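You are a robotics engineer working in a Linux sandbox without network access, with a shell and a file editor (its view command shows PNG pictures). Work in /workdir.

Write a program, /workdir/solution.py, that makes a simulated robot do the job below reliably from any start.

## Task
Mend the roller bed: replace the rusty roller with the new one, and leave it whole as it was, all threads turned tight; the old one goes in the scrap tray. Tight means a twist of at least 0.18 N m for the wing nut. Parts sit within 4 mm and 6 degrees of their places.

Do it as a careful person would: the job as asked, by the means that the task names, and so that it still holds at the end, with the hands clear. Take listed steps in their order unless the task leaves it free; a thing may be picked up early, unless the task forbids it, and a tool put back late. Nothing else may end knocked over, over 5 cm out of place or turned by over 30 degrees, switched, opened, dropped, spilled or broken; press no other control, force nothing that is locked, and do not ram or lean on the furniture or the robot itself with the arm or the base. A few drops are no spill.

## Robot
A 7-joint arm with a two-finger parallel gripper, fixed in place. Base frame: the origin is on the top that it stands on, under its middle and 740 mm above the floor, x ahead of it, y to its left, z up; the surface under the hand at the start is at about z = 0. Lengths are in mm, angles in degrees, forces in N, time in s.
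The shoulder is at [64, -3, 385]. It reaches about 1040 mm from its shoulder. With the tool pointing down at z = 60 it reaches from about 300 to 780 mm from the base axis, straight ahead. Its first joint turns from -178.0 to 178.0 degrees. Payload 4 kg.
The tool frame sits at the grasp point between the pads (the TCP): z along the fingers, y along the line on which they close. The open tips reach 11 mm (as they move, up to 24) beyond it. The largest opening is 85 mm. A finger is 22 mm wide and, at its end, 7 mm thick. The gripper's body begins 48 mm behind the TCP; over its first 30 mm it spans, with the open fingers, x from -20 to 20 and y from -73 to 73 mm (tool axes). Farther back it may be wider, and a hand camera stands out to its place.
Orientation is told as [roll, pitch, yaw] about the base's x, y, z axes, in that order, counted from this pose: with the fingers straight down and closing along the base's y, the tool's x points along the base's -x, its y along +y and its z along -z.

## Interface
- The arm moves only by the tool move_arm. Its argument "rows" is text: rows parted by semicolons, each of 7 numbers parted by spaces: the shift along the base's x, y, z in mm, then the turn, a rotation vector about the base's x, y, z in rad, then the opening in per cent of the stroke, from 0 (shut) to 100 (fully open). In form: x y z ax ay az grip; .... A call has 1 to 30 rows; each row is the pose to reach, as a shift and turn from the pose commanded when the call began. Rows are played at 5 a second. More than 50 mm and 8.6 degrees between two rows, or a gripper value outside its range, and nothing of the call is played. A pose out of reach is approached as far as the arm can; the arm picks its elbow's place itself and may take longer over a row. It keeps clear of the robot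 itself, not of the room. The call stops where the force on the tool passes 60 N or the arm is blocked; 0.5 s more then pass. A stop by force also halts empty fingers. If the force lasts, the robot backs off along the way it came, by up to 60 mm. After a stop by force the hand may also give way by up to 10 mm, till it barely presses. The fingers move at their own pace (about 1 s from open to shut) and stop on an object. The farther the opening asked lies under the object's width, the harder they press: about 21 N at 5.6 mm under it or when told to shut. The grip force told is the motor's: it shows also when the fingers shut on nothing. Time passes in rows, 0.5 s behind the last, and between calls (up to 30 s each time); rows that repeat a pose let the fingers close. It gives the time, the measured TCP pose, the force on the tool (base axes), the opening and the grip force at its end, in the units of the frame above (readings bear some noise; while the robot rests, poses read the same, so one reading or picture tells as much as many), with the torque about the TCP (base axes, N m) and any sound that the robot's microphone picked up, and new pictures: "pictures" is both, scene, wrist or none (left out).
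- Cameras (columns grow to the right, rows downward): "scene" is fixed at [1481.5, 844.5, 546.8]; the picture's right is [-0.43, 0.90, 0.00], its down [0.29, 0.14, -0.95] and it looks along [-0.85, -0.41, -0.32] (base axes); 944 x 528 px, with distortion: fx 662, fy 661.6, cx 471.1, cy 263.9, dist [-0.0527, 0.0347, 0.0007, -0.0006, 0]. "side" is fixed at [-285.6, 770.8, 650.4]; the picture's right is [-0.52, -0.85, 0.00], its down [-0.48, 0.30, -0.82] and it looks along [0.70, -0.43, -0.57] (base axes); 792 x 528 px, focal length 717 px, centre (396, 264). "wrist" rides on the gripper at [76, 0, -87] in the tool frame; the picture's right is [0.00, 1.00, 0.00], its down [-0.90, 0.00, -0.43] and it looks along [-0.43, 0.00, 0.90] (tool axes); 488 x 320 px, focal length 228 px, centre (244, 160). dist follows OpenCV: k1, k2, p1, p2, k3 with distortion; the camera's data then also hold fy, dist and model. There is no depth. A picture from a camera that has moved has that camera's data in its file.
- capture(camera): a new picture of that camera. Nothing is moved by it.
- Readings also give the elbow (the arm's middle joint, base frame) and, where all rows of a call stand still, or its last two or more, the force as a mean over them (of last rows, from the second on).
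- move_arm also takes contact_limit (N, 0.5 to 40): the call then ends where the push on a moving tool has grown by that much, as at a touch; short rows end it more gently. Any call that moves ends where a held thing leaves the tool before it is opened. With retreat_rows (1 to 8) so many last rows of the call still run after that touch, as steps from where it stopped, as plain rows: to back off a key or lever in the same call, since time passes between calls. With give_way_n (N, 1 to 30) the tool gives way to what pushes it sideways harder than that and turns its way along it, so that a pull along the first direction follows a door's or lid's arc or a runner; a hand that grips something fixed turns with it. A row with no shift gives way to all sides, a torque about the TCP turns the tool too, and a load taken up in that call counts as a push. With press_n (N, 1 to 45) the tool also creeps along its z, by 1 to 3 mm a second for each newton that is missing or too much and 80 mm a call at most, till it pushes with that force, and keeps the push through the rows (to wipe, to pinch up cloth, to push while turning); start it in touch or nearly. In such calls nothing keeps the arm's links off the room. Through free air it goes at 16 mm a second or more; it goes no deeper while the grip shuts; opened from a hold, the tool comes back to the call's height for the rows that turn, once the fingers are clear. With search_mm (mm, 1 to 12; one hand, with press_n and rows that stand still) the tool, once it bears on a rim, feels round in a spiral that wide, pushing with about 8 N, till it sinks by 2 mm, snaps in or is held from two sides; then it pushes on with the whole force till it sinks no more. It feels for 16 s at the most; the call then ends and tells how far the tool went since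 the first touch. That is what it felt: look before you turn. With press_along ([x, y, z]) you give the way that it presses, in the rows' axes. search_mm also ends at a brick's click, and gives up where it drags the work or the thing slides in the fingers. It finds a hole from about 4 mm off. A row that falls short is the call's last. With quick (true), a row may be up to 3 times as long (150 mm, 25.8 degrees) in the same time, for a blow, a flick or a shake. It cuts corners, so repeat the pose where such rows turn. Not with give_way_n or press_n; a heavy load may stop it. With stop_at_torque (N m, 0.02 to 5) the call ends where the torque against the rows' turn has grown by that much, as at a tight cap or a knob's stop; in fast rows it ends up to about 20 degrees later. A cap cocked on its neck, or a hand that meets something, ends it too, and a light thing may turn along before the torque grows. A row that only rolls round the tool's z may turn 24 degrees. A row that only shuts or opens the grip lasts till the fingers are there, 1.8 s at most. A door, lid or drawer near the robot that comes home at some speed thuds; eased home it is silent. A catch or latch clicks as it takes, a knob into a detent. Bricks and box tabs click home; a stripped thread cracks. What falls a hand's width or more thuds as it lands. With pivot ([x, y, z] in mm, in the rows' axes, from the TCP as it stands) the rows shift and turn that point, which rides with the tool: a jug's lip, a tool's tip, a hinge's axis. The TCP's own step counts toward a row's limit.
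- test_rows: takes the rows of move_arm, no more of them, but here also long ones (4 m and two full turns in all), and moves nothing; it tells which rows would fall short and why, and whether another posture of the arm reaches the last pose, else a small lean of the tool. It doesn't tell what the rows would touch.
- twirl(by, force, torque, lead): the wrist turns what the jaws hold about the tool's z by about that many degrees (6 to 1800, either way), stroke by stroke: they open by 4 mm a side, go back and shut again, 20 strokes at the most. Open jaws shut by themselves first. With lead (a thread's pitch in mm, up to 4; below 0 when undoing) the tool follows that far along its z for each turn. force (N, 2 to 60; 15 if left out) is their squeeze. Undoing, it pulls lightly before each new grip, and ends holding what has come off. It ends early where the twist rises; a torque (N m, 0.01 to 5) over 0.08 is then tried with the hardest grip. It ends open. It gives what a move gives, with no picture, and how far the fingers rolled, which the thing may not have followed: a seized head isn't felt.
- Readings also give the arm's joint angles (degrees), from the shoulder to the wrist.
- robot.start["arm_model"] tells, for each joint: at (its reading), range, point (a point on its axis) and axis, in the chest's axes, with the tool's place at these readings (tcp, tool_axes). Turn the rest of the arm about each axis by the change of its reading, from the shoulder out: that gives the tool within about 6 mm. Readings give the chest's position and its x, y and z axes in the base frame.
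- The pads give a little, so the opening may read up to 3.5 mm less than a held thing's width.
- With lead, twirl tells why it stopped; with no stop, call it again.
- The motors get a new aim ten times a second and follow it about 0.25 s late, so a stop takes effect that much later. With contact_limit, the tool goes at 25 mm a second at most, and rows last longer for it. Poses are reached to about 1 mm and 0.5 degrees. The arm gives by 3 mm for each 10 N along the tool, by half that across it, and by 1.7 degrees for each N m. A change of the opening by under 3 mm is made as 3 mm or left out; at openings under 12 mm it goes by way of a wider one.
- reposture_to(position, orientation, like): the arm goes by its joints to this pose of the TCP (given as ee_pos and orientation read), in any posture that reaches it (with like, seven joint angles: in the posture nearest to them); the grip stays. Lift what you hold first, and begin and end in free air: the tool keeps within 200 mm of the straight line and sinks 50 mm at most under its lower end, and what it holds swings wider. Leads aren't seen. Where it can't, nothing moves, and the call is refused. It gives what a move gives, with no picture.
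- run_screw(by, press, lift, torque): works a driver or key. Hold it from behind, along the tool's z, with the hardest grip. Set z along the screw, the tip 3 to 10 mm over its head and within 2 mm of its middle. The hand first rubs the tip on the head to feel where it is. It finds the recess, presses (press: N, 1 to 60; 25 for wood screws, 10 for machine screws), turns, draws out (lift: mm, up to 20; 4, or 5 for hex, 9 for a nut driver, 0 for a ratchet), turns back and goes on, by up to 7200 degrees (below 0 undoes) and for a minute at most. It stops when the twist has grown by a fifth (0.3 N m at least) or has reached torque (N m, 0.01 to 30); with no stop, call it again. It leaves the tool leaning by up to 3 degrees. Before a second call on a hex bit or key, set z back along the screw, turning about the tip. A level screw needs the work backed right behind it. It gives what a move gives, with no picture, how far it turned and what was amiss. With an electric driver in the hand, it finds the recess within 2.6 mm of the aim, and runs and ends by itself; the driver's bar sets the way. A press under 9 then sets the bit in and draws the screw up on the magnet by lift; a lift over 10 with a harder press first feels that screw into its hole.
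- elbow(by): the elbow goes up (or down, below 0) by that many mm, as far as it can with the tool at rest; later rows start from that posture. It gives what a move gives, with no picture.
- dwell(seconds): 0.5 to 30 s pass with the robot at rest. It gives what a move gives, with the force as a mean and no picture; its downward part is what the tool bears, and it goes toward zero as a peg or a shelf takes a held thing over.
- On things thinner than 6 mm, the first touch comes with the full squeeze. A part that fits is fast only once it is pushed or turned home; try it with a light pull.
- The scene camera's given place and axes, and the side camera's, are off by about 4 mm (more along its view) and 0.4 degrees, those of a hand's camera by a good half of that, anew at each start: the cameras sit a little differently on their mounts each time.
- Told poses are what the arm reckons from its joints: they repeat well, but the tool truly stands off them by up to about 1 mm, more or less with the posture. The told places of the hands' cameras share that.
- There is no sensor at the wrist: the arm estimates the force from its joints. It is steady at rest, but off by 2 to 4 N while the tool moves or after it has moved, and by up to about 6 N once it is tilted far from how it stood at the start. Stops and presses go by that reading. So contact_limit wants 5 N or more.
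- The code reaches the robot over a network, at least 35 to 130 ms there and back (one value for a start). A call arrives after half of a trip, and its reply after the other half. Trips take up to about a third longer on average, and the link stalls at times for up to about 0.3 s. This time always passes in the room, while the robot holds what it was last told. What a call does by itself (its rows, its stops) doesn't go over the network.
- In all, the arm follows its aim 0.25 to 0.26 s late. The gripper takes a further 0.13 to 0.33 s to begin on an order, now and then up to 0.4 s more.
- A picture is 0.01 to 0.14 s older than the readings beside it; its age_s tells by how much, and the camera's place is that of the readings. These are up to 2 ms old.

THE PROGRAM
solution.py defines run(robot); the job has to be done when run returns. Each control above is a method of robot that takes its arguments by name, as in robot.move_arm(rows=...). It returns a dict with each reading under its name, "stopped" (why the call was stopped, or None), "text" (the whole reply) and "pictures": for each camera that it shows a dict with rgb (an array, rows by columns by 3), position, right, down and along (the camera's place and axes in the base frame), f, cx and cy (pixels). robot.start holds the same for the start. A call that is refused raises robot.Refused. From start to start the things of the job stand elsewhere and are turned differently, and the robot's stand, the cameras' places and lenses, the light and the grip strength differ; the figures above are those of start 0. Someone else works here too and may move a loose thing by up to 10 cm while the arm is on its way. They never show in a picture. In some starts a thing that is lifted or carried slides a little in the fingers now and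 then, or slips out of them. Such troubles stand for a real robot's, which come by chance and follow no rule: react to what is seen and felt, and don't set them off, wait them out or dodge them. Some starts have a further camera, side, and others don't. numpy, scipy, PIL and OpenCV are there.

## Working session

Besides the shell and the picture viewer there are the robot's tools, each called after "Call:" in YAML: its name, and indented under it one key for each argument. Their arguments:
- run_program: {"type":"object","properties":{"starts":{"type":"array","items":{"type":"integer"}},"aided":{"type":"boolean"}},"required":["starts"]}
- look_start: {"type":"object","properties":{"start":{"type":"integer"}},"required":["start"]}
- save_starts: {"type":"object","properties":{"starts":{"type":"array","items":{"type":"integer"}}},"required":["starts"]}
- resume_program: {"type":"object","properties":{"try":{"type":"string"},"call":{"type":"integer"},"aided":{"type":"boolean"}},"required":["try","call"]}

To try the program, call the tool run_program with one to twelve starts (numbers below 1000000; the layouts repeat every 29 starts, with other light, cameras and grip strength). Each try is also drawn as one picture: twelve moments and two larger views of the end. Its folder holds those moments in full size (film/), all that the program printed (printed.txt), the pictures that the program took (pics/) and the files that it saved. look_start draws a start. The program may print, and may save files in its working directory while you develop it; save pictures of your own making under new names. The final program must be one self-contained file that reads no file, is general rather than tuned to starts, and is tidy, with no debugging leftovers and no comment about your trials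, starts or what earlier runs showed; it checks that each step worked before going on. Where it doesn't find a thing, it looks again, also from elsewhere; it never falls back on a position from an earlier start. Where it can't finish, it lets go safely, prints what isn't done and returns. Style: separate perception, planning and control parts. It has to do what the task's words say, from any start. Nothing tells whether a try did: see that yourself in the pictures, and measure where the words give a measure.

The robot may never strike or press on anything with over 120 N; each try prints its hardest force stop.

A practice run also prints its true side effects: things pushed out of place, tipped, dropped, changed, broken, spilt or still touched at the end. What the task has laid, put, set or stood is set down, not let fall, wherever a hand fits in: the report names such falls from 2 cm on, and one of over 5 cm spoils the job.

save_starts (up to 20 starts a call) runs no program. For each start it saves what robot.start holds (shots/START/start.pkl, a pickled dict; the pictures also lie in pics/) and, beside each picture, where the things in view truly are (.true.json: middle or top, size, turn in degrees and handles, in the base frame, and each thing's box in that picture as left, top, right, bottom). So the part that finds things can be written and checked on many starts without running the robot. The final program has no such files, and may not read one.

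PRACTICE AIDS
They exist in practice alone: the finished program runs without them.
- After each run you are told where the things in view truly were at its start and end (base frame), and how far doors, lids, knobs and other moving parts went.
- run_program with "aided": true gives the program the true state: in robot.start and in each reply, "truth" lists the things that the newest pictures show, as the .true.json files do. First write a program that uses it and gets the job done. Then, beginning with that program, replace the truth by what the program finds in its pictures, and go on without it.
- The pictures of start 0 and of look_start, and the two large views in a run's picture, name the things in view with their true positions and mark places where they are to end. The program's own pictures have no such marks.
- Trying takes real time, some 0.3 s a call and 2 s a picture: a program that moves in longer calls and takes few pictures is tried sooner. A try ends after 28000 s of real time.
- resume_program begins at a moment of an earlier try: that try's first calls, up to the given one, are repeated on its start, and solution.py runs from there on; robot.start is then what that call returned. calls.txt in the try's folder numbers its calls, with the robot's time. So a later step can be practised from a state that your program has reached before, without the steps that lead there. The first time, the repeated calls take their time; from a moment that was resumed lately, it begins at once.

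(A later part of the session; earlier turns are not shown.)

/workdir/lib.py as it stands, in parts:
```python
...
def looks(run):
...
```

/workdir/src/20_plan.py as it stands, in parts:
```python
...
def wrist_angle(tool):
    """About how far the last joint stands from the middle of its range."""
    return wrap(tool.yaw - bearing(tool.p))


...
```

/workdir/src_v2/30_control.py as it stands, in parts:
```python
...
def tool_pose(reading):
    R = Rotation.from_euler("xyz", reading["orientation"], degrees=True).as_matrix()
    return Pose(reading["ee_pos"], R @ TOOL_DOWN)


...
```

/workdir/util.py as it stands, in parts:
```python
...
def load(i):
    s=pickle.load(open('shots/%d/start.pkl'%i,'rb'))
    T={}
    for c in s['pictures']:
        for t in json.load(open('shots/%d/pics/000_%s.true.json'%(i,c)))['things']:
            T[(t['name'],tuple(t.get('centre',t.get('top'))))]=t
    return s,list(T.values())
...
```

Call:
run_program:
  starts: [48,49,50,51,52,53,54,55,56,57,58,59]
  aided: true

```text
start 48: the program ran to its end; ended at 904 s after 524 calls; force stops 0; side effects: none; picture: runs/040_start48/film.png
truly, at the start (base frame, mm): roller middle [259.0, 655.0, 47.0], turned -135.0 degrees; roller middle [214.0, 609.0, 47.0], turned -135.0 degrees; new roller middle [370.0, 737.0, 27.0], turned -135.0 degrees; roller middle [123.0, 519.0, 47.0], turned -135.0 degrees; side guide middle [124.0, 654.0, 68.0], turned -135.0 degrees; side guide middle [258.0, 520.0, 68.0], turned -135.0 degrees; gauge bridge middle [191.0, 587.0, 97.0], turned -135.0 degrees; wing nut middle [124.0, 654.0, 123.0], turned -135.0 degrees; wing nut middle [258.0, 520.0, 123.0], turned -135.0 degrees; rusty roller middle [168.0, 564.0, 47.0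], turned -135.0 degrees; bed scrap top [28.0, 312.0, 4.0], turned -105.0 degrees; leaflet middle [471.0, 404.0, 133.0], turned -121.0 degrees
truly, at the end (base frame, mm): roller middle [259.0, 655.0, 47.0], turned -135.0 degrees; roller middle [214.0, 609.0, 47.0], turned -135.0 degrees; new roller middle [168.0, 566.0, 47.0], turned -135.0 degrees; roller middle [123.0, 519.0, 47.0], turned -135.0 degrees; side guide middle [124.0, 655.0, 68.0], turned -135.0 degrees; side guide middle [259.0, 521.0, 68.0], turned -135.0 degrees; gauge bridge middle [191.0, 587.0, 97.0], turned -135.0 degrees; wing nut middle [124.0, 654.0, 123.0], turned -53.0 degrees; wing nut middle [258.0, 520.0, 123.0], turned -60.0 degrees; rusty roller middle [29.0, 312.0, 23.0], turned -105.0 degrees; bed scrap top [28.0, 312.0, 4.0], turned -105.0 degrees; scrap tray middle [28.0, 312.0, 20.0], turned -105.0 degrees
The roller bed is mended.
back #522 calls 525 t 903.7

start 49: the program ran to its end; ended at 83 s after 39 calls; force stops 0; side effects: none; picture: runs/040_start49/film.png
truly, at the start (base frame, mm): roller middle [236.0, 335.0, 47.0], turned 45.0 degrees; roller middle [281.0, 380.0, 47.0], turned 45.0 degrees; new roller middle [197.0, 253.0, 22.0], turned 54.0 degrees; roller middle [372.0, 471.0, 47.0], turned 45.0 degrees; side guide middle [371.0, 336.0, 68.0], turned 45.0 degrees; side guide middle [237.0, 470.0, 68.0], turned 45.0 degrees; gauge bridge middle [304.0, 403.0, 97.0], turned 45.0 degrees; wing nut middle [371.0, 336.0, 123.0], turned 45.0 degrees; wing nut middle [237.0, 470.0, 123.0], turned 45.0 degrees; rusty roller middle [327.0, 426.0, 47.0], turned 45.0 degrees; bed scrap top [488.0, 729.0, 4.0], turned 63.0 degrees;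 leaflet middle [66.0, 647.0, 133.0], turned 50.0 degrees
truly, at the end (base frame, mm): roller middle [236.0, 335.0, 47.0], turned 45.0 degrees; roller middle [281.0, 380.0, 47.0], turned 45.0 degrees; new roller middle [197.0, 253.0, 22.0], turned 54.0 degrees; roller middle [372.0, 471.0, 47.0], turned 45.0 degrees; side guide middle [371.0, 336.0, 68.0], turned 45.0 degrees; side guide middle [237.0, 470.0, 68.0], turned 45.0 degrees; gauge bridge middle [304.0, 403.0, 97.0], turned 45.0 degrees; wing nut middle [371.0, 336.0, 123.0], turned 45.0 degrees; wing nut middle [237.0, 470.0, 123.0], turned 45.0 degrees; rusty roller middle [327.0, 426.0, 47.0], turned 45.0 degrees; bed scrap top [488.0, 729.0, 4.0], turned 63.0 degrees
Stopped: the new roller is nowhere to be seen. Not done: find the things and mend the bed.
back #37 calls 40 t 82.7

start 50: the program ran to its end; ended at 903 s after 535 calls; force stops 0; side effects: none; picture: runs/040_start50/film.png
truly, at the start (base frame, mm): roller middle [655.0, -117.0, 47.0], turned 135.0 degrees; roller middle [610.0, -72.0, 47.0], turned 135.0 degrees; new roller middle [661.0, -235.0, 19.0], turned -39.0 degrees; roller middle [519.0, 19.0, 47.0], turned 135.0 degrees; side guide middle [654.0, 18.0, 68.0], turned 135.0 degrees; side guide middle [520.0, -116.0, 68.0], turned 135.0 degrees; gauge bridge middle [587.0, -49.0, 97.0], turned 135.0 degrees; wing nut middle [654.0, 18.0, 123.0], turned 135.0 degrees; wing nut middle [520.0, -116.0, 123.0], turned 135.0 degrees; rusty roller middle [564.0, -27.0, 47.0], turned 135.0 degrees; bed scrap top [418.0, 149.0, 4.0], turned 143.0 degrees; leaflet middle [324.0, -265.0, 133.0], turned 137.0 degrees; scrap tray middle [418.0, 149.0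, 20.0], turned 143.0 degrees
truly, at the end (base frame, mm): roller middle [655.0, -117.0, 47.0], turned 135.0 degrees; roller middle [610.0, -72.0, 47.0], turned 135.0 degrees; new roller middle [564.0, -27.0, 47.0], turned 135.0 degrees; roller middle [519.0, 19.0, 47.0], turned 135.0 degrees; side guide middle [655.0, 19.0, 68.0], turned 135.0 degrees; side guide middle [520.0, -116.0, 68.0], turned 135.0 degrees; gauge bridge middle [587.0, -49.0, 97.0], turned 135.0 degrees; wing nut middle [654.0, 18.0, 123.0], turned -131.0 degrees; wing nut middle [520.0, -116.0, 123.0], turned 35.0 degrees; rusty roller middle [421.0, 147.0, 23.0], turned 143.0 degrees; bed scrap top [418.0, 149.0, 4.0], turned 143.0 degrees; leaflet middle [324.0, -265.0, 133.0], turned 137.0 degrees; scrap tray middle [418.0, 149.0, 20.0], turned 143.0 degrees
The roller bed is mended.
back #533 calls 536 t 902.7

start 51: the program ran to its end; ended at 896 s after 527 calls; force stops 0; side effects: none; picture: runs/040_start51/film.png
truly, at the start (base frame, mm): roller middle [655.0, -117.0, 47.0], turned 135.0 degrees; roller middle [610.0, -72.0, 47.0], turned 135.0 degrees; new roller middle [737.0, -228.0, 27.0], turned 135.0 degrees; roller middle [519.0, 19.0, 47.0], turned 135.0 degrees; side guide middle [654.0, 18.0, 68.0], turned 135.0 degrees; side guide middle [520.0, -116.0, 68.0], turned 135.0 degrees; gauge bridge middle [587.0, -49.0, 97.0], turned 135.0 degrees; wing nut middle [654.0, 18.0, 123.0], turned 135.0 degrees; wing nut middle [520.0, -116.0, 123.0], turned 135.0 degrees; rusty roller middle [564.0, -27.0, 47.0], turned 135.0 degrees; bed scrap top [365.0, 133.0, 4.0], turned 141.0 degrees; scrap tray middle [365.0, 133.0, 20.0], turned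 141.0 degrees
truly, at the end (base frame, mm): roller middle [655.0, -117.0, 47.0], turned 135.0 degrees; roller middle [610.0, -72.0, 47.0], turned 135.0 degrees; new roller middle [565.0, -25.0, 47.0], turned 135.0 degrees; roller middle [519.0, 19.0, 47.0], turned 135.0 degrees; side guide middle [655.0, 18.0, 68.0], turned 135.0 degrees; side guide middle [521.0, -116.0, 68.0], turned 135.0 degrees; gauge bridge middle [587.0, -49.0, 97.0], turned 135.0 degrees; wing nut middle [654.0, 18.0, 123.0], turned -132.0 degrees; wing nut middle [520.0, -116.0, 123.0], turned -98.0 degrees; rusty roller middle [363.0, 135.0, 23.0], turned 141.0 degrees; bed scrap top [365.0, 133.0, 4.0], turned 141.0 degrees; leaflet middle [308.0, -268.0, 133.0], turned 132.0 degrees; scrap tray middle [365.0, 133.0, 20.0], turned 141.0 degrees
The roller bed is mended.
back #525 calls 528 t 896.1

start 52: the program ran to its end; ended at 963 s after 564 calls; force stops 0; side effects: none; picture: runs/040_start52/film.png
truly, at the start (base frame, mm): roller middle [300.0, -201.0, 47.0], turned -45.0 degrees; roller middle [345.0, -246.0, 47.0], turned -45.0 degrees; new roller middle [304.0, -85.0, 19.0], turned 141.0 degrees; roller middle [436.0, -337.0, 47.0], turned -45.0 degrees; side guide middle [301.0, -336.0, 68.0], turned -45.0 degrees; side guide middle [435.0, -202.0, 68.0], turned -45.0 degrees; gauge bridge middle [368.0, -269.0, 97.0], turned -45.0 degrees; wing nut middle [301.0, -336.0, 123.0], turned -45.0 degrees; wing nut middle [435.0, -202.0, 123.0], turned -45.0 degrees; rusty roller middle [390.0, -291.0, 47.0], turned -45.0 degrees; bed scrap top [715.0, -489.0, 4.0], turned -70.0 degrees; leaflet middle [603.0, -63.0, 133.0], turned -47.0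 degrees
truly, at the end (base frame, mm): roller middle [300.0, -201.0, 47.0], turned -45.0 degrees; roller middle [345.0, -246.0, 47.0], turned -45.0 degrees; new roller middle [391.0, -292.0, 47.0], turned -45.0 degrees; roller middle [436.0, -337.0, 47.0], turned -45.0 degrees; side guide middle [301.0, -336.0, 68.0], turned -45.0 degrees; side guide middle [434.0, -202.0, 68.0], turned -45.0 degrees; gauge bridge middle [368.0, -269.0, 97.0], turned -45.0 degrees; wing nut middle [301.0, -336.0, 123.0], turned -5.0 degrees; wing nut middle [435.0, -202.0, 123.0], turned -155.0 degrees; rusty roller middle [709.0, -494.0, 23.0], turned 111.0 degrees; bed scrap top [715.0, -489.0, 4.0], turned -70.0 degrees; leaflet middle [606.0, -60.0, 133.0], turned -48.0 degrees
The roller bed is mended.
back #562 calls 565 t 963.5

start 53: the program ran to its end; ended at 988 s after 549 calls; force stops 0; side effects: none; picture: runs/040_start53/film.png
truly, at the start (base frame, mm): roller middle [454.0, 20.0, 47.0], turned 0.0 degrees; roller middle [518.0, 20.0, 47.0], turned 0.0 degrees; new roller middle [375.0, -11.0, 19.0], turned -11.0 degrees; roller middle [646.0, 20.0, 47.0], turned 0.0 degrees; side guide middle [550.0, -75.0, 68.0], turned 0.0 degrees; side guide middle [550.0, 115.0, 68.0], turned 0.0 degrees; gauge bridge middle [550.0, 20.0, 97.0], turned 0.0 degrees; wing nut middle [550.0, -75.0, 123.0], turned 0.0 degrees; wing nut middle [550.0, 115.0, 123.0], turned 0.0 degrees; rusty roller middle [582.0, 20.0, 47.0], turned 0.0 degrees; bed scrap top [932.0, 17.0, 4.0], turned -7.0 degrees; leaflet middle [608.0, 304.0, 133.0], turned -3.0 degrees
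truly, at the end (base frame, mm): roller middle [454.0, 20.0, 47.0], turned 0.0 degrees; roller middle [518.0, 20.0, 47.0], turned 0.0 degrees; new roller middle [583.0, 21.0, 47.0], turned 0.0 degrees; roller middle [646.0, 20.0, 47.0], turned 0.0 degrees; side guide middle [551.0, -75.0, 68.0], turned 0.0 degrees; side guide middle [551.0, 114.0, 68.0], turned 0.0 degrees; gauge bridge middle [550.0, 20.0, 97.0], turned 0.0 degrees; wing nut middle [550.0, -75.0, 123.0], turned -134.0 degrees; wing nut middle [550.0, 115.0, 123.0], turned -132.0 degrees; rusty roller middle [954.0, 14.0, 23.0], turned -7.0 degrees; bed scrap top [932.0, 17.0, 4.0], turned -7.0 degrees; leaflet middle [608.0, 304.0, 133.0], turned -3.0 degrees
The roller bed is mended.
back #371; locate wing nut #372; back #547 calls 550 t 988.4

start 54: the program ran to its end; ended at 24 s after 31 calls; force stops 0; side effects: none; picture: runs/040_start54/film.png
truly, at the start (base frame, mm): roller middle [596.0, 330.0, 47.0], turned 180.0 degrees; roller middle [532.0, 330.0, 47.0], turned 180.0 degrees; new roller middle [733.0, 310.0, 27.0], turned 180.0 degrees; roller middle [404.0, 330.0, 47.0], turned 180.0 degrees; side guide middle [500.0, 425.0, 68.0], turned -180.0 degrees; side guide middle [500.0, 235.0, 68.0], turned -180.0 degrees; gauge bridge middle [500.0, 330.0, 97.0], turned -180.0 degrees; wing nut middle [500.0, 425.0, 123.0], turned -180.0 degrees; wing nut middle [500.0, 235.0, 123.0], turned -180.0 degrees; rusty roller middle [468.0, 330.0, 47.0], turned 180.0 degrees; bed scrap top [148.0, 305.0, 4.0], turned 149.0 degrees; leaflet middle [404.0, -4.0, 133.0], turned -172.0 degrees
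truly, at the end (base frame, mm): roller middle [596.0, 330.0, 47.0], turned 180.0 degrees; roller middle [532.0, 330.0, 47.0], turned 180.0 degrees; new roller middle [733.0, 310.0, 27.0], turned 180.0 degrees; roller middle [404.0, 330.0, 47.0], turned 180.0 degrees; side guide middle [500.0, 425.0, 68.0], turned -180.0 degrees; side guide middle [500.0, 235.0, 68.0], turned -180.0 degrees; gauge bridge middle [500.0, 330.0, 97.0], turned -180.0 degrees; wing nut middle [500.0, 425.0, 123.0], turned -180.0 degrees; wing nut middle [500.0, 235.0, 123.0], turned -180.0 degrees; rusty roller middle [468.0, 330.0, 47.0], turned 180.0 degrees; bed scrap top [148.0, 305.0, 4.0], turned 149.0 degrees; leaflet middle [404.0, -4.0, 133.0], turned -172.0 degrees
Stopped: the roller bed is nowhere to be seen. Not done: find the things and mend the bed.
back #25 calls 28 t 23.9

start 55: the program ran to its end; ended at 933 s after 539 calls; force stops 0; side effects: none; picture: runs/040_start55/film.png
truly, at the start (base frame, mm): roller middle [342.0, 229.0, 47.0], turned 45.0 degrees; roller middle [387.0, 274.0, 47.0], turned 45.0 degrees; new roller middle [276.0, 418.0, 19.0], turned 158.0 degrees; roller middle [478.0, 365.0, 47.0], turned 45.0 degrees; side guide middle [477.0, 230.0, 68.0], turned 45.0 degrees; side guide middle [343.0, 364.0, 68.0], turned 45.0 degrees; gauge bridge middle [410.0, 297.0, 97.0], turned 45.0 degrees; wing nut middle [477.0, 230.0, 123.0], turned 45.0 degrees; wing nut middle [343.0, 364.0, 123.0], turned 45.0 degrees; rusty roller middle [433.0, 320.0, 47.0], turned 45.0 degrees; bed scrap top [652.0, 588.0, 4.0], turned 18.0 degrees
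truly, at the end (base frame, mm): roller middle [342.0, 229.0, 47.0], turned 45.0 degrees; roller middle [387.0, 274.0, 47.0], turned 45.0 degrees; new roller middle [433.0, 320.0, 47.0], turned -135.0 degrees; roller middle [478.0, 365.0, 47.0], turned 45.0 degrees; side guide middle [478.0, 230.0, 68.0], turned 45.0 degrees; side guide middle [344.0, 364.0, 68.0], turned 45.0 degrees; gauge bridge middle [411.0, 297.0, 97.0], turned 45.0 degrees; wing nut middle [477.0, 230.0, 123.0], turned -128.0 degrees; wing nut middle [343.0, 364.0, 123.0], turned 98.0 degrees; rusty roller middle [672.0, 594.0, 23.0], turned 17.0 degrees; bed scrap top [652.0, 588.0, 4.0], turned 18.0 degrees; leaflet middle [98.0, 507.0, 133.0], turned 50.0 degrees
The roller bed is mended.
back #537 calls 540 t 932.5

start 56: the program ran to its end; ended at 722 s after 437 calls; force stops 0; side effects: none; picture: runs/040_start56/film.png
truly, at the start (base frame, mm): roller middle [307.0, 335.0, 47.0], turned 45.0 degrees; roller middle [352.0, 380.0, 47.0], turned 45.0 degrees; new roller middle [257.0, 274.0, 19.0], turned -133.0 degrees; roller middle [443.0, 471.0, 47.0], turned 45.0 degrees; side guide middle [442.0, 336.0, 68.0], turned 45.0 degrees; side guide middle [308.0, 470.0, 68.0], turned 45.0 degrees; gauge bridge middle [375.0, 403.0, 97.0], turned 45.0 degrees; wing nut middle [442.0, 336.0, 123.0], turned 45.0 degrees; wing nut middle [308.0, 470.0, 123.0], turned 45.0 degrees; rusty roller middle [397.0, 426.0, 47.0], turned 45.0 degrees; bed scrap top [542.0, 659.0, 4.0], turned 14.0 degrees; leaflet middle [103.0, 565.0, 133.0], turned 54.0 degrees
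truly, at the end (base frame, mm): roller middle [307.0, 335.0, 47.0], turned 45.0 degrees; roller middle [352.0, 380.0, 47.0], turned 45.0 degrees; new roller middle [398.0, 425.0, 47.0], turned -135.0 degrees; roller middle [443.0, 471.0, 47.0], turned 45.0 degrees; side guide middle [444.0, 336.0, 68.0], turned 45.0 degrees; side guide middle [307.0, 471.0, 68.0], turned 45.0 degrees; gauge bridge middle [363.0, 417.0, 112.0], turned 46.0 degrees; wing nut middle [464.0, 259.0, 11.0], turned -15.0 degrees; wing nut middle [416.0, 617.0, 11.0], turned 86.0 degrees; rusty roller middle [539.0, 659.0, 23.0], turned 14.0 degrees; bed scrap top [542.0, 659.0, 4.0], turned 14.0 degrees; leaflet middle [103.0, 565.0, 133.0], turned 54.0 degrees; scrap tray middle [542.0, 659.0, 20.0], turned 14.0 degrees
Stopped: the bridge could not be set down. Not done: put back the bridge; turn a wing nut on and tight; turn a wing nut on and tight.
back #341; locate bridge #342; back #432; back #434 calls 438 t 722.1

start 57: the program ran to its end; ended at 938 s after 526 calls; force stops 0; side effects: none; picture: runs/040_start57/film.png
truly, at the start (base frame, mm): roller middle [546.0, 380.0, 47.0], turned 180.0 degrees; roller middle [482.0, 380.0, 47.0], turned 180.0 degrees; new roller middle [683.0, 360.0, 27.0], turned 180.0 degrees; roller middle [354.0, 380.0, 47.0], turned 180.0 degrees; side guide middle [450.0, 475.0, 68.0], turned -180.0 degrees; side guide middle [450.0, 285.0, 68.0], turned -180.0 degrees; gauge bridge middle [450.0, 380.0, 97.0], turned -180.0 degrees; wing nut middle [450.0, 475.0, 123.0], turned -180.0 degrees; wing nut middle [450.0, 285.0, 123.0], turned -180.0 degrees; rusty roller middle [418.0, 380.0, 47.0], turned 180.0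 degrees; bed scrap top [167.0, 325.0, 4.0], turned 170.0 degrees; scrap tray middle [167.0, 325.0, 20.0], turned 170.0 degrees
truly, at the end (base frame, mm): roller middle [546.0, 380.0, 47.0], turned 180.0 degrees; roller middle [482.0, 380.0, 47.0], turned 180.0 degrees; new roller middle [418.0, 381.0, 47.0], turned 180.0 degrees; roller middle [354.0, 380.0, 47.0], turned 180.0 degrees; side guide middle [451.0, 475.0, 68.0], turned 180.0 degrees; side guide middle [449.0, 286.0, 68.0], turned -180.0 degrees; gauge bridge middle [449.0, 381.0, 97.0], turned 180.0 degrees; wing nut middle [450.0, 475.0, 123.0], turned -84.0 degrees; wing nut middle [450.0, 285.0, 123.0], turned -99.0 degrees; rusty roller middle [168.0, 325.0, 23.0], turned 170.0 degrees; bed scrap top [167.0, 325.0, 4.0], turned 170.0 degrees; scrap tray middle [167.0, 325.0, 20.0], turned 170.0 degrees; leaflet middle [551.0, 94.0, 133.0], turned 173.0 degrees
The roller bed is mended.
back #524 calls 527 t 937.9

start 58: the program ran to its end; ended at 1089 s after 621 calls; force stops 0; side effects: none; picture: runs/040_start58/film.png
truly, at the start (base frame, mm): roller middle [546.0, 380.0, 47.0], turned -180.0 degrees; roller middle [482.0, 380.0, 47.0], turned -180.0 degrees; new roller middle [683.0, 360.0, 27.0], turned -180.0 degrees; roller middle [354.0, 380.0, 47.0], turned -180.0 degrees; side guide middle [450.0, 475.0, 68.0], turned -180.0 degrees; side guide middle [450.0, 285.0, 68.0], turned -180.0 degrees; gauge bridge middle [450.0, 380.0, 97.0], turned -180.0 degrees; wing nut middle [450.0, 475.0, 123.0], turned -180.0 degrees; wing nut middle [450.0, 285.0, 123.0], turned -180.0 degrees; rusty roller middle [418.0, 380.0, 47.0], turned -180.0 degrees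; bed scrap top [128.0, 301.0, 4.0], turned -178.0 degrees; leaflet middle [530.0, 53.0, 133.0], turned -178.0 degrees
truly, at the end (base frame, mm): roller middle [546.0, 380.0, 47.0], turned -180.0 degrees; roller middle [482.0, 380.0, 47.0], turned -180.0 degrees; new roller middle [417.0, 381.0, 47.0], turned -180.0 degrees; roller middle [354.0, 380.0, 47.0], turned -180.0 degrees; side guide middle [451.0, 475.0, 68.0], turned 180.0 degrees; side guide middle [450.0, 286.0, 68.0], turned 180.0 degrees; gauge bridge middle [450.0, 381.0, 97.0], turned 180.0 degrees; wing nut middle [450.0, 475.0, 123.0], turned -86.0 degrees; wing nut middle [450.0, 285.0, 123.0], turned 93.0 degrees; rusty roller middle [130.0, 302.0, 23.0], turned -178.0 degrees; bed scrap top [128.0, 301.0, 4.0], turned -178.0 degrees; scrap tray middle [128.0, 301.0, 20.0], turned -178.0 degrees
The roller bed is mended.
DROP side guide i #230 z163; back #230; locate side guide #232; back #365; locate wing nut #366; draw_free wing nut #382; back #398; locate wing nut #400; DROP wing nut is  #422 z165; back #422; locate wing nut #424; back #619 calls 622 t 1088.7

start 59: the program ran to its end; ended at 945 s after 535 calls; force stops 0; side effects: none; picture: runs/040_start59/film.png
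truly, at the start (base frame, mm): roller middle [271.0, 371.0, 47.0], turned 45.0 degrees; roller middle [317.0, 416.0, 47.0], turned 45.0 degrees; new roller middle [161.0, 288.0, 27.0], turned 45.0 degrees; roller middle [407.0, 506.0, 47.0], turned 45.0 degrees; side guide middle [407.0, 371.0, 68.0], turned 45.0 degrees; side guide middle [272.0, 506.0, 68.0], turned 45.0 degrees; gauge bridge middle [339.0, 438.0, 97.0], turned 45.0 degrees; wing nut middle [407.0, 371.0, 123.0], turned 45.0 degrees; wing nut middle [272.0, 506.0, 123.0], turned 45.0 degrees; rusty roller middle [362.0, 461.0, 47.0], turned 45.0 degrees; bed scrap top [469.0, 721.0, 4.0], turned 20.0 degrees; leaflet middle [27.0, 558.0, 133.0], turned 41.0 degrees
truly, at the end (base frame, mm): roller middle [271.0, 371.0, 47.0], turned 45.0 degrees; roller middle [317.0, 416.0, 47.0], turned 45.0 degrees; new roller middle [363.0, 462.0, 47.0], turned 45.0 degrees; roller middle [407.0, 506.0, 47.0], turned 45.0 degrees; side guide middle [408.0, 372.0, 68.0], turned 45.0 degrees; side guide middle [272.0, 507.0, 68.0], turned 45.0 degrees; gauge bridge middle [339.0, 439.0, 97.0], turned 45.0 degrees; wing nut middle [407.0, 371.0, 123.0], turned -61.0 degrees; wing nut middle [272.0, 506.0, 123.0], turned -76.0 degrees; rusty roller middle [471.0, 721.0, 23.0], turned 20.0 degrees; bed scrap top [469.0, 721.0, 4.0], turned 20.0 degrees; leaflet middle [27.0, 558.0, 133.0], turned 41.0 degrees; scrap tray middle [469.0, 721.0, 20.0], turned 20.0 degrees
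The roller bed is mended.
back #533 calls 536 t 945.2
```

```bash
cd /workdir; cat runs/040_start54/log.txt | cut -c1-420 | head -20; cut -c1-230 runs/040_start54/all.txt | head -8; head -8 runs/040_start54/calls.txt | cut -c1-200
```

```text
> survey  #0
  SHORT #3 [498.7  91.9 369.3][180.    0.2 135.6] t: 4.4 | ee_pos: [498.7, 91.9, 369.3] | orientation: [0.0, -0.2, -44.4] | force: [0.1, -2.0, -0.8] | wrist_torque: [0.31, 0.0, 0.23] | gripper_width: 85.3 | grip_force: 0.2 | joint angles: [52.6, 67.8, 119.6, 89.3, -65.3, 117.4, -175.6] | elbow: [310.0, 302.1, 538.1] | out of reach, approached as far as the arm can: row 7 (row 7: joint 6, 7 at its end (1 is at the sho
  SHORT #5 [498.5  91.3 370.1][179.9   0.1 135.7] t: 6.0 | ee_pos: [498.5, 91.3, 370.1] | orientation: [0.1, -0.1, -44.3] | force: [0.6, -2.2, -0.9] | wrist_torque: [0.29, 0.23, 0.15] | gripper_width: 85.3 | grip_force: 0.0 | joint angles: [52.5, 67.7, 119.6, 89.2, -65.2, 117.4, -175.5] | elbow: [309.9, 301.0, 539.9] | out of reach, approached as far as the arm can: row 1 (row 1: joint 6, 7 at its end (1 is at the sh
  SHORT #7 [497.7  91.8 369.2][179.9   0.1 135.7] t: 7.5 | ee_pos: [497.7, 91.8, 369.2] | orientation: [0.1, -0.1, -44.3] | force: [0.5, -2.0, -1.3] | wrist_torque: [0.24, 0.13, 0.18] | gripper_width: 85.3 | grip_force: 0.0 | joint angles: [52.7, 67.8, 119.6, 89.5, -65.2, 117.3, -175.4] | elbow: [309.0, 302.0, 539.0] | out of reach, approached as far as the arm can: row 1 (row 1: joint 6, 7 at its end (1 is at the sh
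  SHORT #9 [496.7  89.9 370. ][179.8   0.1 135.2] t: 9.1 | ee_pos: [496.7, 89.9, 370.0] | orientation: [0.2, -0.1, -44.8] | force: [1.7, -1.4, -0.3] | wrist_torque: [0.38, 0.24, 0.02] | gripper_width: 85.3 | grip_force: 0.0 | joint angles: [52.5, 67.6, 119.7, 89.6, -65.0, 117.3, -175.6] | elbow: [310.0, 301.2, 540.0] | out of reach, approached as far as the arm can: row 1 (row 1: joint 6, 7 at its end (1 is at the sh
  SHORT #11 [495.6  87.8 369.3][179.2   0.4 134.7] t: 10.7 | ee_pos: [495.6, 87.8, 369.3] | orientation: [0.8, -0.4, -45.3] | force: [1.6, -0.8, 0.2] | wrist_torque: [0.36, 0.2, 0.07] | gripper_width: 85.3 | grip_force: 0.1 | joint angles: [52.7, 67.6, 120.0, 90.7, -65.1, 116.8, -175.3] | elbow: [309.0, 302.1, 540.0] | out of reach, approached as far as the arm can: row 1 (row 1: joint 6, 7 at its end (1 is at the sh
  SHORT #13 [495.4  86.9 369.6][179.2   0.4 134.2] t: 12.2 | ee_pos: [495.4, 86.9, 369.6] | orientation: [0.8, -0.4, -45.8] | force: [1.8, -1.0, -0.5] | wrist_torque: [0.15, 0.36, 0.2] | gripper_width: 85.3 | grip_force: 0.1 | joint angles: [52.6, 67.6, 120.0, 90.8, -65.1, 116.9, -175.6] | elbow: [309.2, 302.0, 540.2] | out of reach, approached as far as the arm can: row 1 (row 1: joint 6, 7 at its end (1 is at the s
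  SHORT #15 [494.5  87.2 369.5][179.2   0.4 134.2] t: 14.1 | ee_pos: [494.5, 87.2, 369.5] | orientation: [0.8, -0.4, -45.8] | force: [2.3, -1.2, -0.6] | wrist_torque: [0.22, 0.4, 0.19] | gripper_width: 85.3 | grip_force: 0.0 | joint angles: [52.7, 67.6, 120.1, 91.0, -65.0, 116.9, -175.5] | elbow: [309.2, 302.0, 540.2] | out of reach, approached as far as the arm can: row 1 (row 1: joint 6, 7 at its end (1 is at the s
  SHORT #17 [494.4  87.3 369.3][179.2   0.4 134.2] t: 15.7 | ee_pos: [494.4, 87.3, 369.3] | orientation: [0.8, -0.4, -45.8] | force: [1.8, -1.2, -0.5] | wrist_torque: [0.36, 0.18, 0.01] | gripper_width: 85.3 | grip_force: 0.0 | joint angles: [52.6, 68.0, 120.6, 91.0, -65.3, 117.4, -175.3] | elbow: [309.9, 302.1, 537.1] | out of reach, approached as far as the arm can: row 1 (row 1: joint 6, 7 at its end (1 is at the 
  SHORT #19 [493.7  85.9 370.2][179.2   0.4 133.7] t: 17.2 | ee_pos: [493.7, 85.9, 370.2] | orientation: [0.8, -0.4, -46.3] | force: [1.0, -1.1, -0.9] | wrist_torque: [0.23, 0.02, 0.03] | gripper_width: 85.3 | grip_force: 0.1 | joint angles: [52.4, 67.8, 120.7, 91.0, -65.1, 117.4, -175.5] | elbow: [311.1, 301.0, 538.9] | out of reach, approached as far as the arm can: row 1 (row 1: joint 6, 7 at its end (1 is at the 
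  SHORT #21 [493.2  85.  369. ][179.2   0.4 133.7] t: 18.8 | ee_pos: [493.2, 85.0, 369.0] | orientation: [0.8, -0.4, -46.3] | force: [0.7, -1.3, -0.7] | wrist_torque: [0.09, 0.05, -0.01] | gripper_width: 85.3 | grip_force: 0.0 | joint angles: [52.4, 67.9, 120.6, 91.3, -65.1, 117.3, -175.3] | elbow: [311.1, 301.1, 537.9] | out of reach, approached as far as the arm can: row 1 (row 1: joint 6, 7 at its end (1 is at the
  SHORT #23 [492.9  84.1 370.2][179.    0.9 133.2] t: 20.4 | ee_pos: [492.9, 84.1, 370.2] | orientation: [1.0, -0.9, -46.8] | force: [-0.6, -1.3, -1.1] | wrist_torque: [0.41, -0.04, 0.03] | gripper_width: 85.3 | grip_force: 0.0 | joint angles: [52.7, 67.9, 121.0, 91.7, -65.0, 117.0, -175.6] | elbow: [310.0, 303.0, 538.0] | out of reach, approached as far as the arm can: row 1 (row 1: joint 6, 7 at its end (1 is at th
  SHORT #25 [492.   83.8 369.6][179.    0.9 133.2] t: 21.9 | ee_pos: [492.0, 83.8, 369.6] | orientation: [1.0, -0.9, -46.8] | force: [-1.0, -0.4, -2.0] | wrist_torque: [0.14, -0.22, 0.14] | gripper_width: 85.3 | grip_force: 0.0 | joint angles: [52.7, 67.9, 121.1, 91.9, -64.9, 116.9, -175.4] | elbow: [309.2, 302.9, 538.0] | out of reach, approached as far as the arm can: row 1 (row 1: joint 6, 7 at its end (1 is at th
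  ! Trouble('the roller bed is nowhere to be seen')
> back_off  #25
  SHORT #26 [490.4  82.7 380.5][178.5   0.7 133.2] t: 23.1 | ee_pos: [490.4, 82.7, 380.5] | orientation: [1.5, -0.7, -46.8] | force: [-0.6, -1.3, -0.9] | wrist_torque: [0.23, -0.18, -0.06] | gripper_width: 85.3 | grip_force: 0.0 | joint angles: [52.6, 66.6, 121.4, 91.1, -64.3, 117.5, -175.4] | elbow: [307.9, 298.8, 547.0] | out of reach, approached as far as the arm can: row 1 (row 1: joint 6, 7 at its end (1 is at t
#0 t0.0 [462.4   4.1 344.7][180.    0.1 180. ] aim None F [0.0, 0.0, 0.0] T [0.0, 0.0, 0.0] w 85.3 [  54.   41.   91.  101.  -41.   82. -136.] 
#1 t1.3 [462.4   4.1 344.7][180.    0.1 180. ] aim [462.4   4.1 344.7][180.    0.1 180. ] F [-0.2, -0.1, -0.1] T [-0.05, -0.03, 0.02] w 85.3 [  54.   41.   91.  101.  -41.   82. -136.] 
#2 t2.2 [462.1   4.4 370.1][180.    0.1 180. ] aim [462.4   4.1 344.7][180.    0.1 180. ] F [0.4, -0.9, 0.0] T [0.15, 0.06, -0.14] w 85.3 [  54.   39.   93.   98.  -39.   86. -137.] 
#3 t4.4 [498.7  91.9 369.3][180.    0.2 135.6] aim [462.4   4.1 370. ][180.    0.1 180. ] F [0.1, -2.0, -0.8] T [0.31, 0.0, 0.23] w 85.3 [  53.   68.  120.   89.  -65.  117. -176.] 
#4 t5.2 [498.5  91.3 370.2][179.9   0.1 135.7] aim [498.7  91.9 369.3][180.    0.2 135.6] F [0.6, -2.2, -0.9] T [0.3, 0.24, 0.15] w 85.3 [  52.   68.  120.   89.  -65.  117. -176.] 
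#5 t6.0 [498.5  91.3 370.1][179.9   0.1 135.7] aim [498.7  91.9 370. ][180.    0.2 135.6] F [0.6, -2.2, -0.9] T [0.29, 0.23, 0.15] w 85.3 [  52.   68.  120.   89.  -65.  117. -176.] 
#6 t6.7 [498.5  91.3 370.1][179.9   0.1 135.7] aim [498.5  91.3 370.1][179.9   0.1 135.7] F [0.6, -2.3, -0.9] T [0.31, 0.23, 0.15] w 85.3 [  52.   68.  120.   89.  -65.  117. -176.] 
#7 t7.5 [497.7  91.8 369.2][179.9   0.1 135.7] aim [498.5  91.3 370. ][179.9   0.1 135.7] F [0.5, -2.0, -1.3] T [0.24, 0.13, 0.18] w 85.3 [  53.   68.  120.   90.  -65.  117. -175.] 
1 1.3 s move_arm
2 2.2 s move_arm
3 4.4 s move_arm
4 5.2 s move_arm
5 6.0 s move_arm
6 6.7 s move_arm
7 7.5 s move_arm
8 8.3 s move_arm
```

View /workdir/runs/040_start54/film.png

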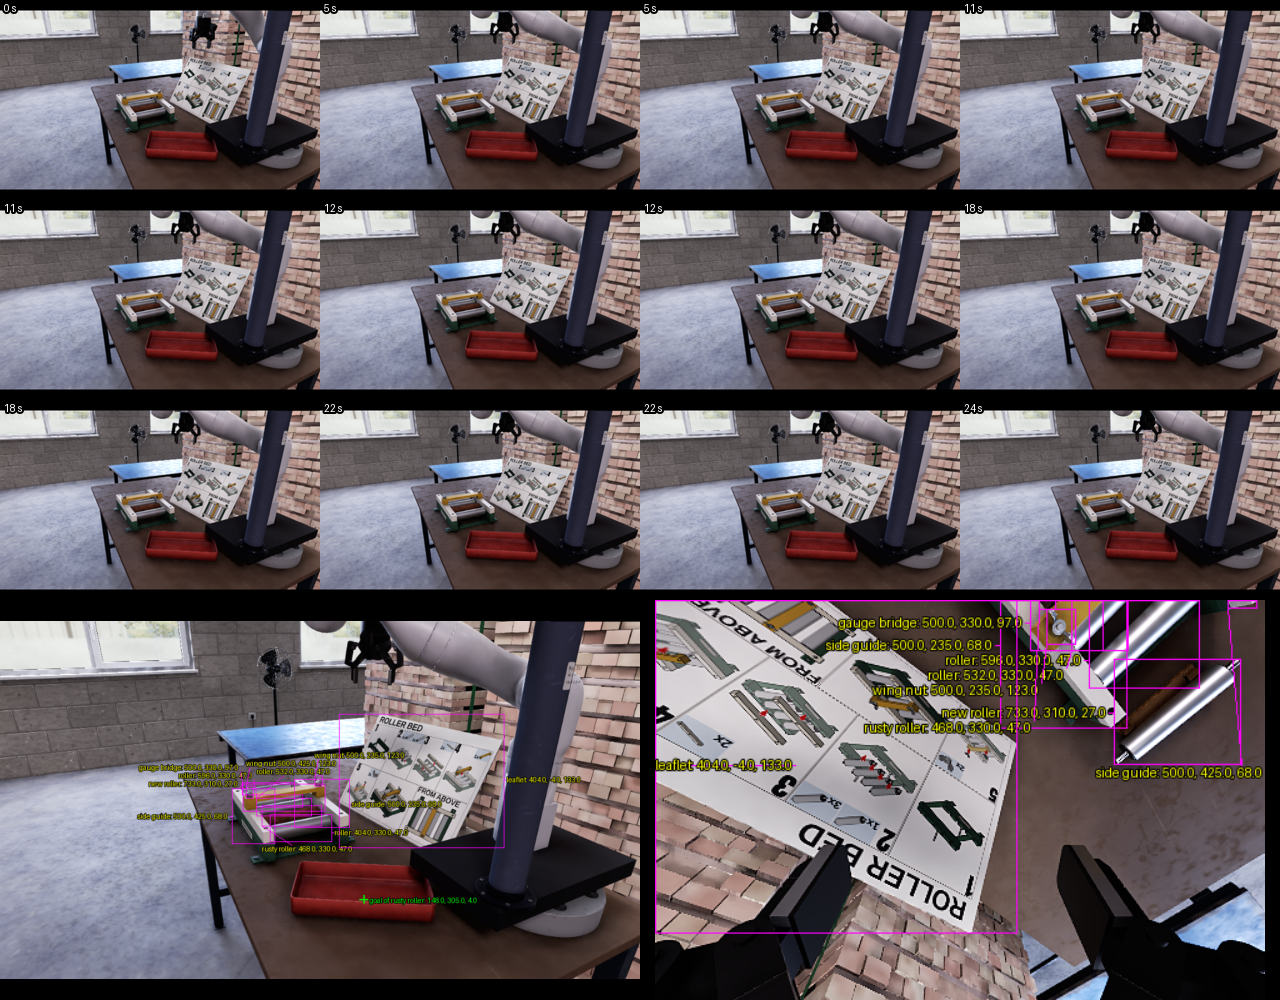

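```bash
cd /workdir && for d in runs/0{28,33,38,39,40}_*; do echo "$(basename $d) $(head -1 $d/all.txt | sed 's/aim None.*w 8[0-9.]*//' | cut -c9-120)"; done; python3 - <<'EOF'
from lib import *
for i in range(40):
    S=pickle.load(open(f'shots/{i}/start.pkl','rb'))
    T=tool_pose(S); j=S['joint angles']
    if abs(j[6])>110 or abs(j[2])>30 or j[5]<20: print(i,np.round(j),round(wrist_angle(T)),T.p.round())
EOF
```

```text
028_start10 [511.9 183.1 316.9][179.9  -0.1 179.9]  [ -3.  35. -41.  84.  23.  70. 138.] 
028_start11 [314.1 336.5 366.7][179.9   0.  180. ]  [ 49.  18.  -4.  93.   1.  70. 126.] 
028_start12 [ 481.7 -253.5  342.7][180.    0.  179.9]  [ -15.   29.   25.   82.  -12.   72. -138.] 
028_start13 [ -15.2 -375.8  414.5][180.   0. 180.]  [-99.  11.   4.  93.  -1.  76. -78.] 
028_start14 [211.4 408.1 330.4][180.   0. 180.]  [ 65.  22.  -7.  94.   3.  64. 108.] 
028_start15 [161.  395.9 329.9][179.9   0.  180. ]  [ 71.  18.  -6. 100.   2.  62. 102.] 
028_start7 [438.1 321.1 384.8][180.   -0.1 180. ]  [ 36.  27.  -7.  75.   3.  78. 137.] 
028_start8 [153.3 433.3 323.4][180.   0. 180.]  [72. 23. -8. 94.  3. 64. 99.] 
033_start26 [452.7  87.2 368.8][179.9   0.  180. ]  [-27.  24. -56.  95.  20.  72. 147.] 
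033_start27 [158.3 459.  314.8][-180.     0.  -179.9]  [73. 27. -8. 89.  4. 64. 99.] 
033_start28 [ 40.4 458.2 410.4][180.   0. 180.]  [97. 21.  8. 80. -3. 79. 90.] 
033_start31 [472.3 269.6 356.2][179.9   0.1 180. ]  [ 25.  28. -14.  80.   6.  73. 142.] 
033_start32 [346.4 302.5 374.9][180.    0.  179.9]  [ 44.  17.  -4.  93.   1.  71. 132.] 
033_start33 [478.9 257.2 338.7][180.   0. 180.]  [ 17.  30. -24.  82.  12.  71. 138.] 
038_start41 [326.3 434.5 316.5][180.   0. 180.]  [ 54.  32.  -8.  81.   4.  68. 118.] 
038_start42 [ 299.2 -366.6  344.6][180.   0. 180.]  [ -54.   21.    5.   93.   -2.   67. -121.] 
038_start43 [276.2 334.9 329.5][180.   0. 180.]  [ 53.  17.  -5. 101.   2.  62. 121.] 
038_start44 [366.4 401.8 328.1][179.9   0.  180. ]  [ 48.  30.  -8.  80.   4.  69. 124.] 
038_start45 [ 436.9 -322.4  385.1][-180.     0.  -179.9]  [ -31.   27.   16.   76.   -7.   78. -133.] 
038_start46 [417.4 266.7 419.2][180.   0. 180.]  [ 22.  20. -21.  80.   7.  80. 137.] 
039_start33 [478.9 257.2 338.7][180.   0. 180.]  [ 17.  30. -24.  82.  12.  71. 138.] 
039_start47 [ 413.8 -200.2  414.9][180.   0. 180.]  [  -8.   14.   28.   90.   -7.   78. -143.] 
040_start48 [200.6 413.8 418.2][180.   0. 180.]  [ 67.  18.  -5.  83.   2.  79. 107.] 
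040_start49 [287.8 430.5 321.2][180.   0. 180.]  [ 58.  28.  -6.  85.   3.  67. 115.] 
040_start50 [541.8 -42.5 367. ][180.   0. 180.]  [  25.   31.   49.   82.  -23.   78. -154.] 
040_start51 [475.7 312.1 332. ][180.   0. 180.]  [ 30.  33. -12.  76.   7.  72. 138.] 
040_start52 [ 429.2 -131.7  393.5][-179.9    0.  -180. ]  [  27.   19.   64.   96.  -17.   76. -141.] 
040_start53 [498.7  79.  336.1][180.   0. 180.]  [-26.  34. -58.  91.  29.  72. 143.] 
040_start54 [462.4   4.1 344.7][180.    0.1 180. ]  [  54.   41.   91.  101.  -41.   82. -136.] 
040_start55 [448.  104.1 419.1][-180.     0.  -179.9]  [-33.  31. -78.  88.  30.  86. 135.] 
040_start56 [ 15.8 459.6 380.9][180.   0. 180.]  [92. 22. -6. 83.  2. 74. 83.] 
040_start57 [253.6 383.2 343.6][180.   0. 180.]  [ 60.  20.  -4.  94.   2.  66. 116.] 
040_start58 [422.9  95.7 392.7][-180.     0.1 -179.9]  [-36.  24. -71.  96.  24.  77. 140.] 
040_start59 [ 71.8 454.  340.5][180.   0. 180.]  [84. 23. -6. 90.  2. 67. 90.] 
0 [ 53.  29.   5.  80.  -2.  71. 132.] 130 [381. 387. 340.]
1 [ -1.  29. -39.  78.  18.  79. 142.] 157 [502. 184. 386.]
2 [ -46.   17.    4.   94.   -1.   68. -130.] -132 [ 339. -311.  361.]
3 [-26.  18. -47.  89.  14.  79. 157.] 171 [455.  63. 417.]
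5 [ 38.  28.  -5.  77.   2.  76. 137.] 139 [433. 328. 370.]
6 [ 38.  24.  -8.  85.   4.  71. 134.] 137 [400. 320. 360.]
7 [ 36.  27.  -7.  75.   3.  78. 137.] 140 [438. 321. 385.]
9 [ -48.   14.    7.   93.   -2.   73. -125.] -127 [ 301. -322.  391.]
10 [ -3.  35. -41.  84.  23.  70. 138.] 158 [512. 183. 317.]
11 [ 49.  18.  -4.  93.   1.  70. 126.] 127 [314. 336. 367.]
12 [ -15.   29.   25.   82.  -12.   72. -138.] -149 [ 482. -254.  343.]
16 [ -6.  31. -43.  74.  20.  83. 145.] 161 [520. 157. 405.]
18 [ -14.   14.   26.   89.   -6.   78. -139.] -146 [ 398. -231.  419.]
19 [ 97.  32. -42.  77.  21.  79.  42.] 58 [-195.  417.  380.]
20 [ 56.  20.  -5.  96.   2.  64. 119.] 121 [277. 367. 336.]
21 [ 16.  16. -24.  87.   6.  78. 139.] 145 [395. 234. 419.]
22 [  24.   33.   46.   87.  -25.   70. -154.] -176 [543. -36. 319.]
23 [ -61.   19.    5.  101.   -2.   60. -114.] -116 [ 237. -368.  316.]
24 [ -11.   30.   28.   86.  -14.   68. -139.] -152 [ 491. -233.  319.]
25 [ 19.  30. -23.  82.  12.  70. 137.] 147 [472. 268. 335.]
26 [-27.  24. -56.  95.  20.  72. 147.] 167 [453.  87. 369.]
29 [-34.  40. -59.  84.  35.  75. 152.] -179 [544.  -9. 325.]
30 [-21.  26. -53. 100.  22.  66. 141.] 163 [441. 118. 331.]
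31 [ 25.  28. -14.  80.   6.  73. 142.] 147 [472. 270. 356.]
32 [ 44.  17.  -4.  93.   1.  71. 132.] 133 [346. 302. 375.]
33 [ 17.  30. -24.  82.  12.  71. 138.] 148 [479. 257. 339.]
35 [ 56.  18.  -5.  97.   2.  65. 119.] 120 [270. 358. 342.]
36 [ -33.   26.   16.   73.   -7.   81. -132.] -138 [ 428. -335.  402.]
37 [ 35.  25.  -9.  76.   4.  79. 136.] 139 [428. 314. 398.]
38 [ -31.   27.   14.   77.   -7.   77. -134.] -140 [ 440. -319.  379.]
39 [-18.  24. -51.  94.  20.  71. 144.] 163 [456. 121. 363.]
```

```bash
cd /workdir && python3 - <<'EOF'
from lib import *
L=looks('040_start49'); ns=sorted(L); print(ns)
ims=[cv2.imread(L[n]['file']) for n in ns]
ims+= [ims[0]*0]*(-len(ims)%3)
cv2.imwrite('v/a.png',np.vstack([np.hstack(ims[i:i+3]) for i in range(0,len(ims),3)]))
print([t for t in L[ns[2]]['truth'] if 'new' in t['name']])
EOF
```

```text
[4, 7, 10, 13, 16, 19, 22, 24, 27, 30, 34, 37]
[{'name': 'new roller', 'centre': [197.0, 253.0, 22.0], 'size': [38.0, 200.0, 38.0], 'yaw': 54.0, 'tilt': 13, 'foot_top_z': [-5.0, 49.0]}]
```

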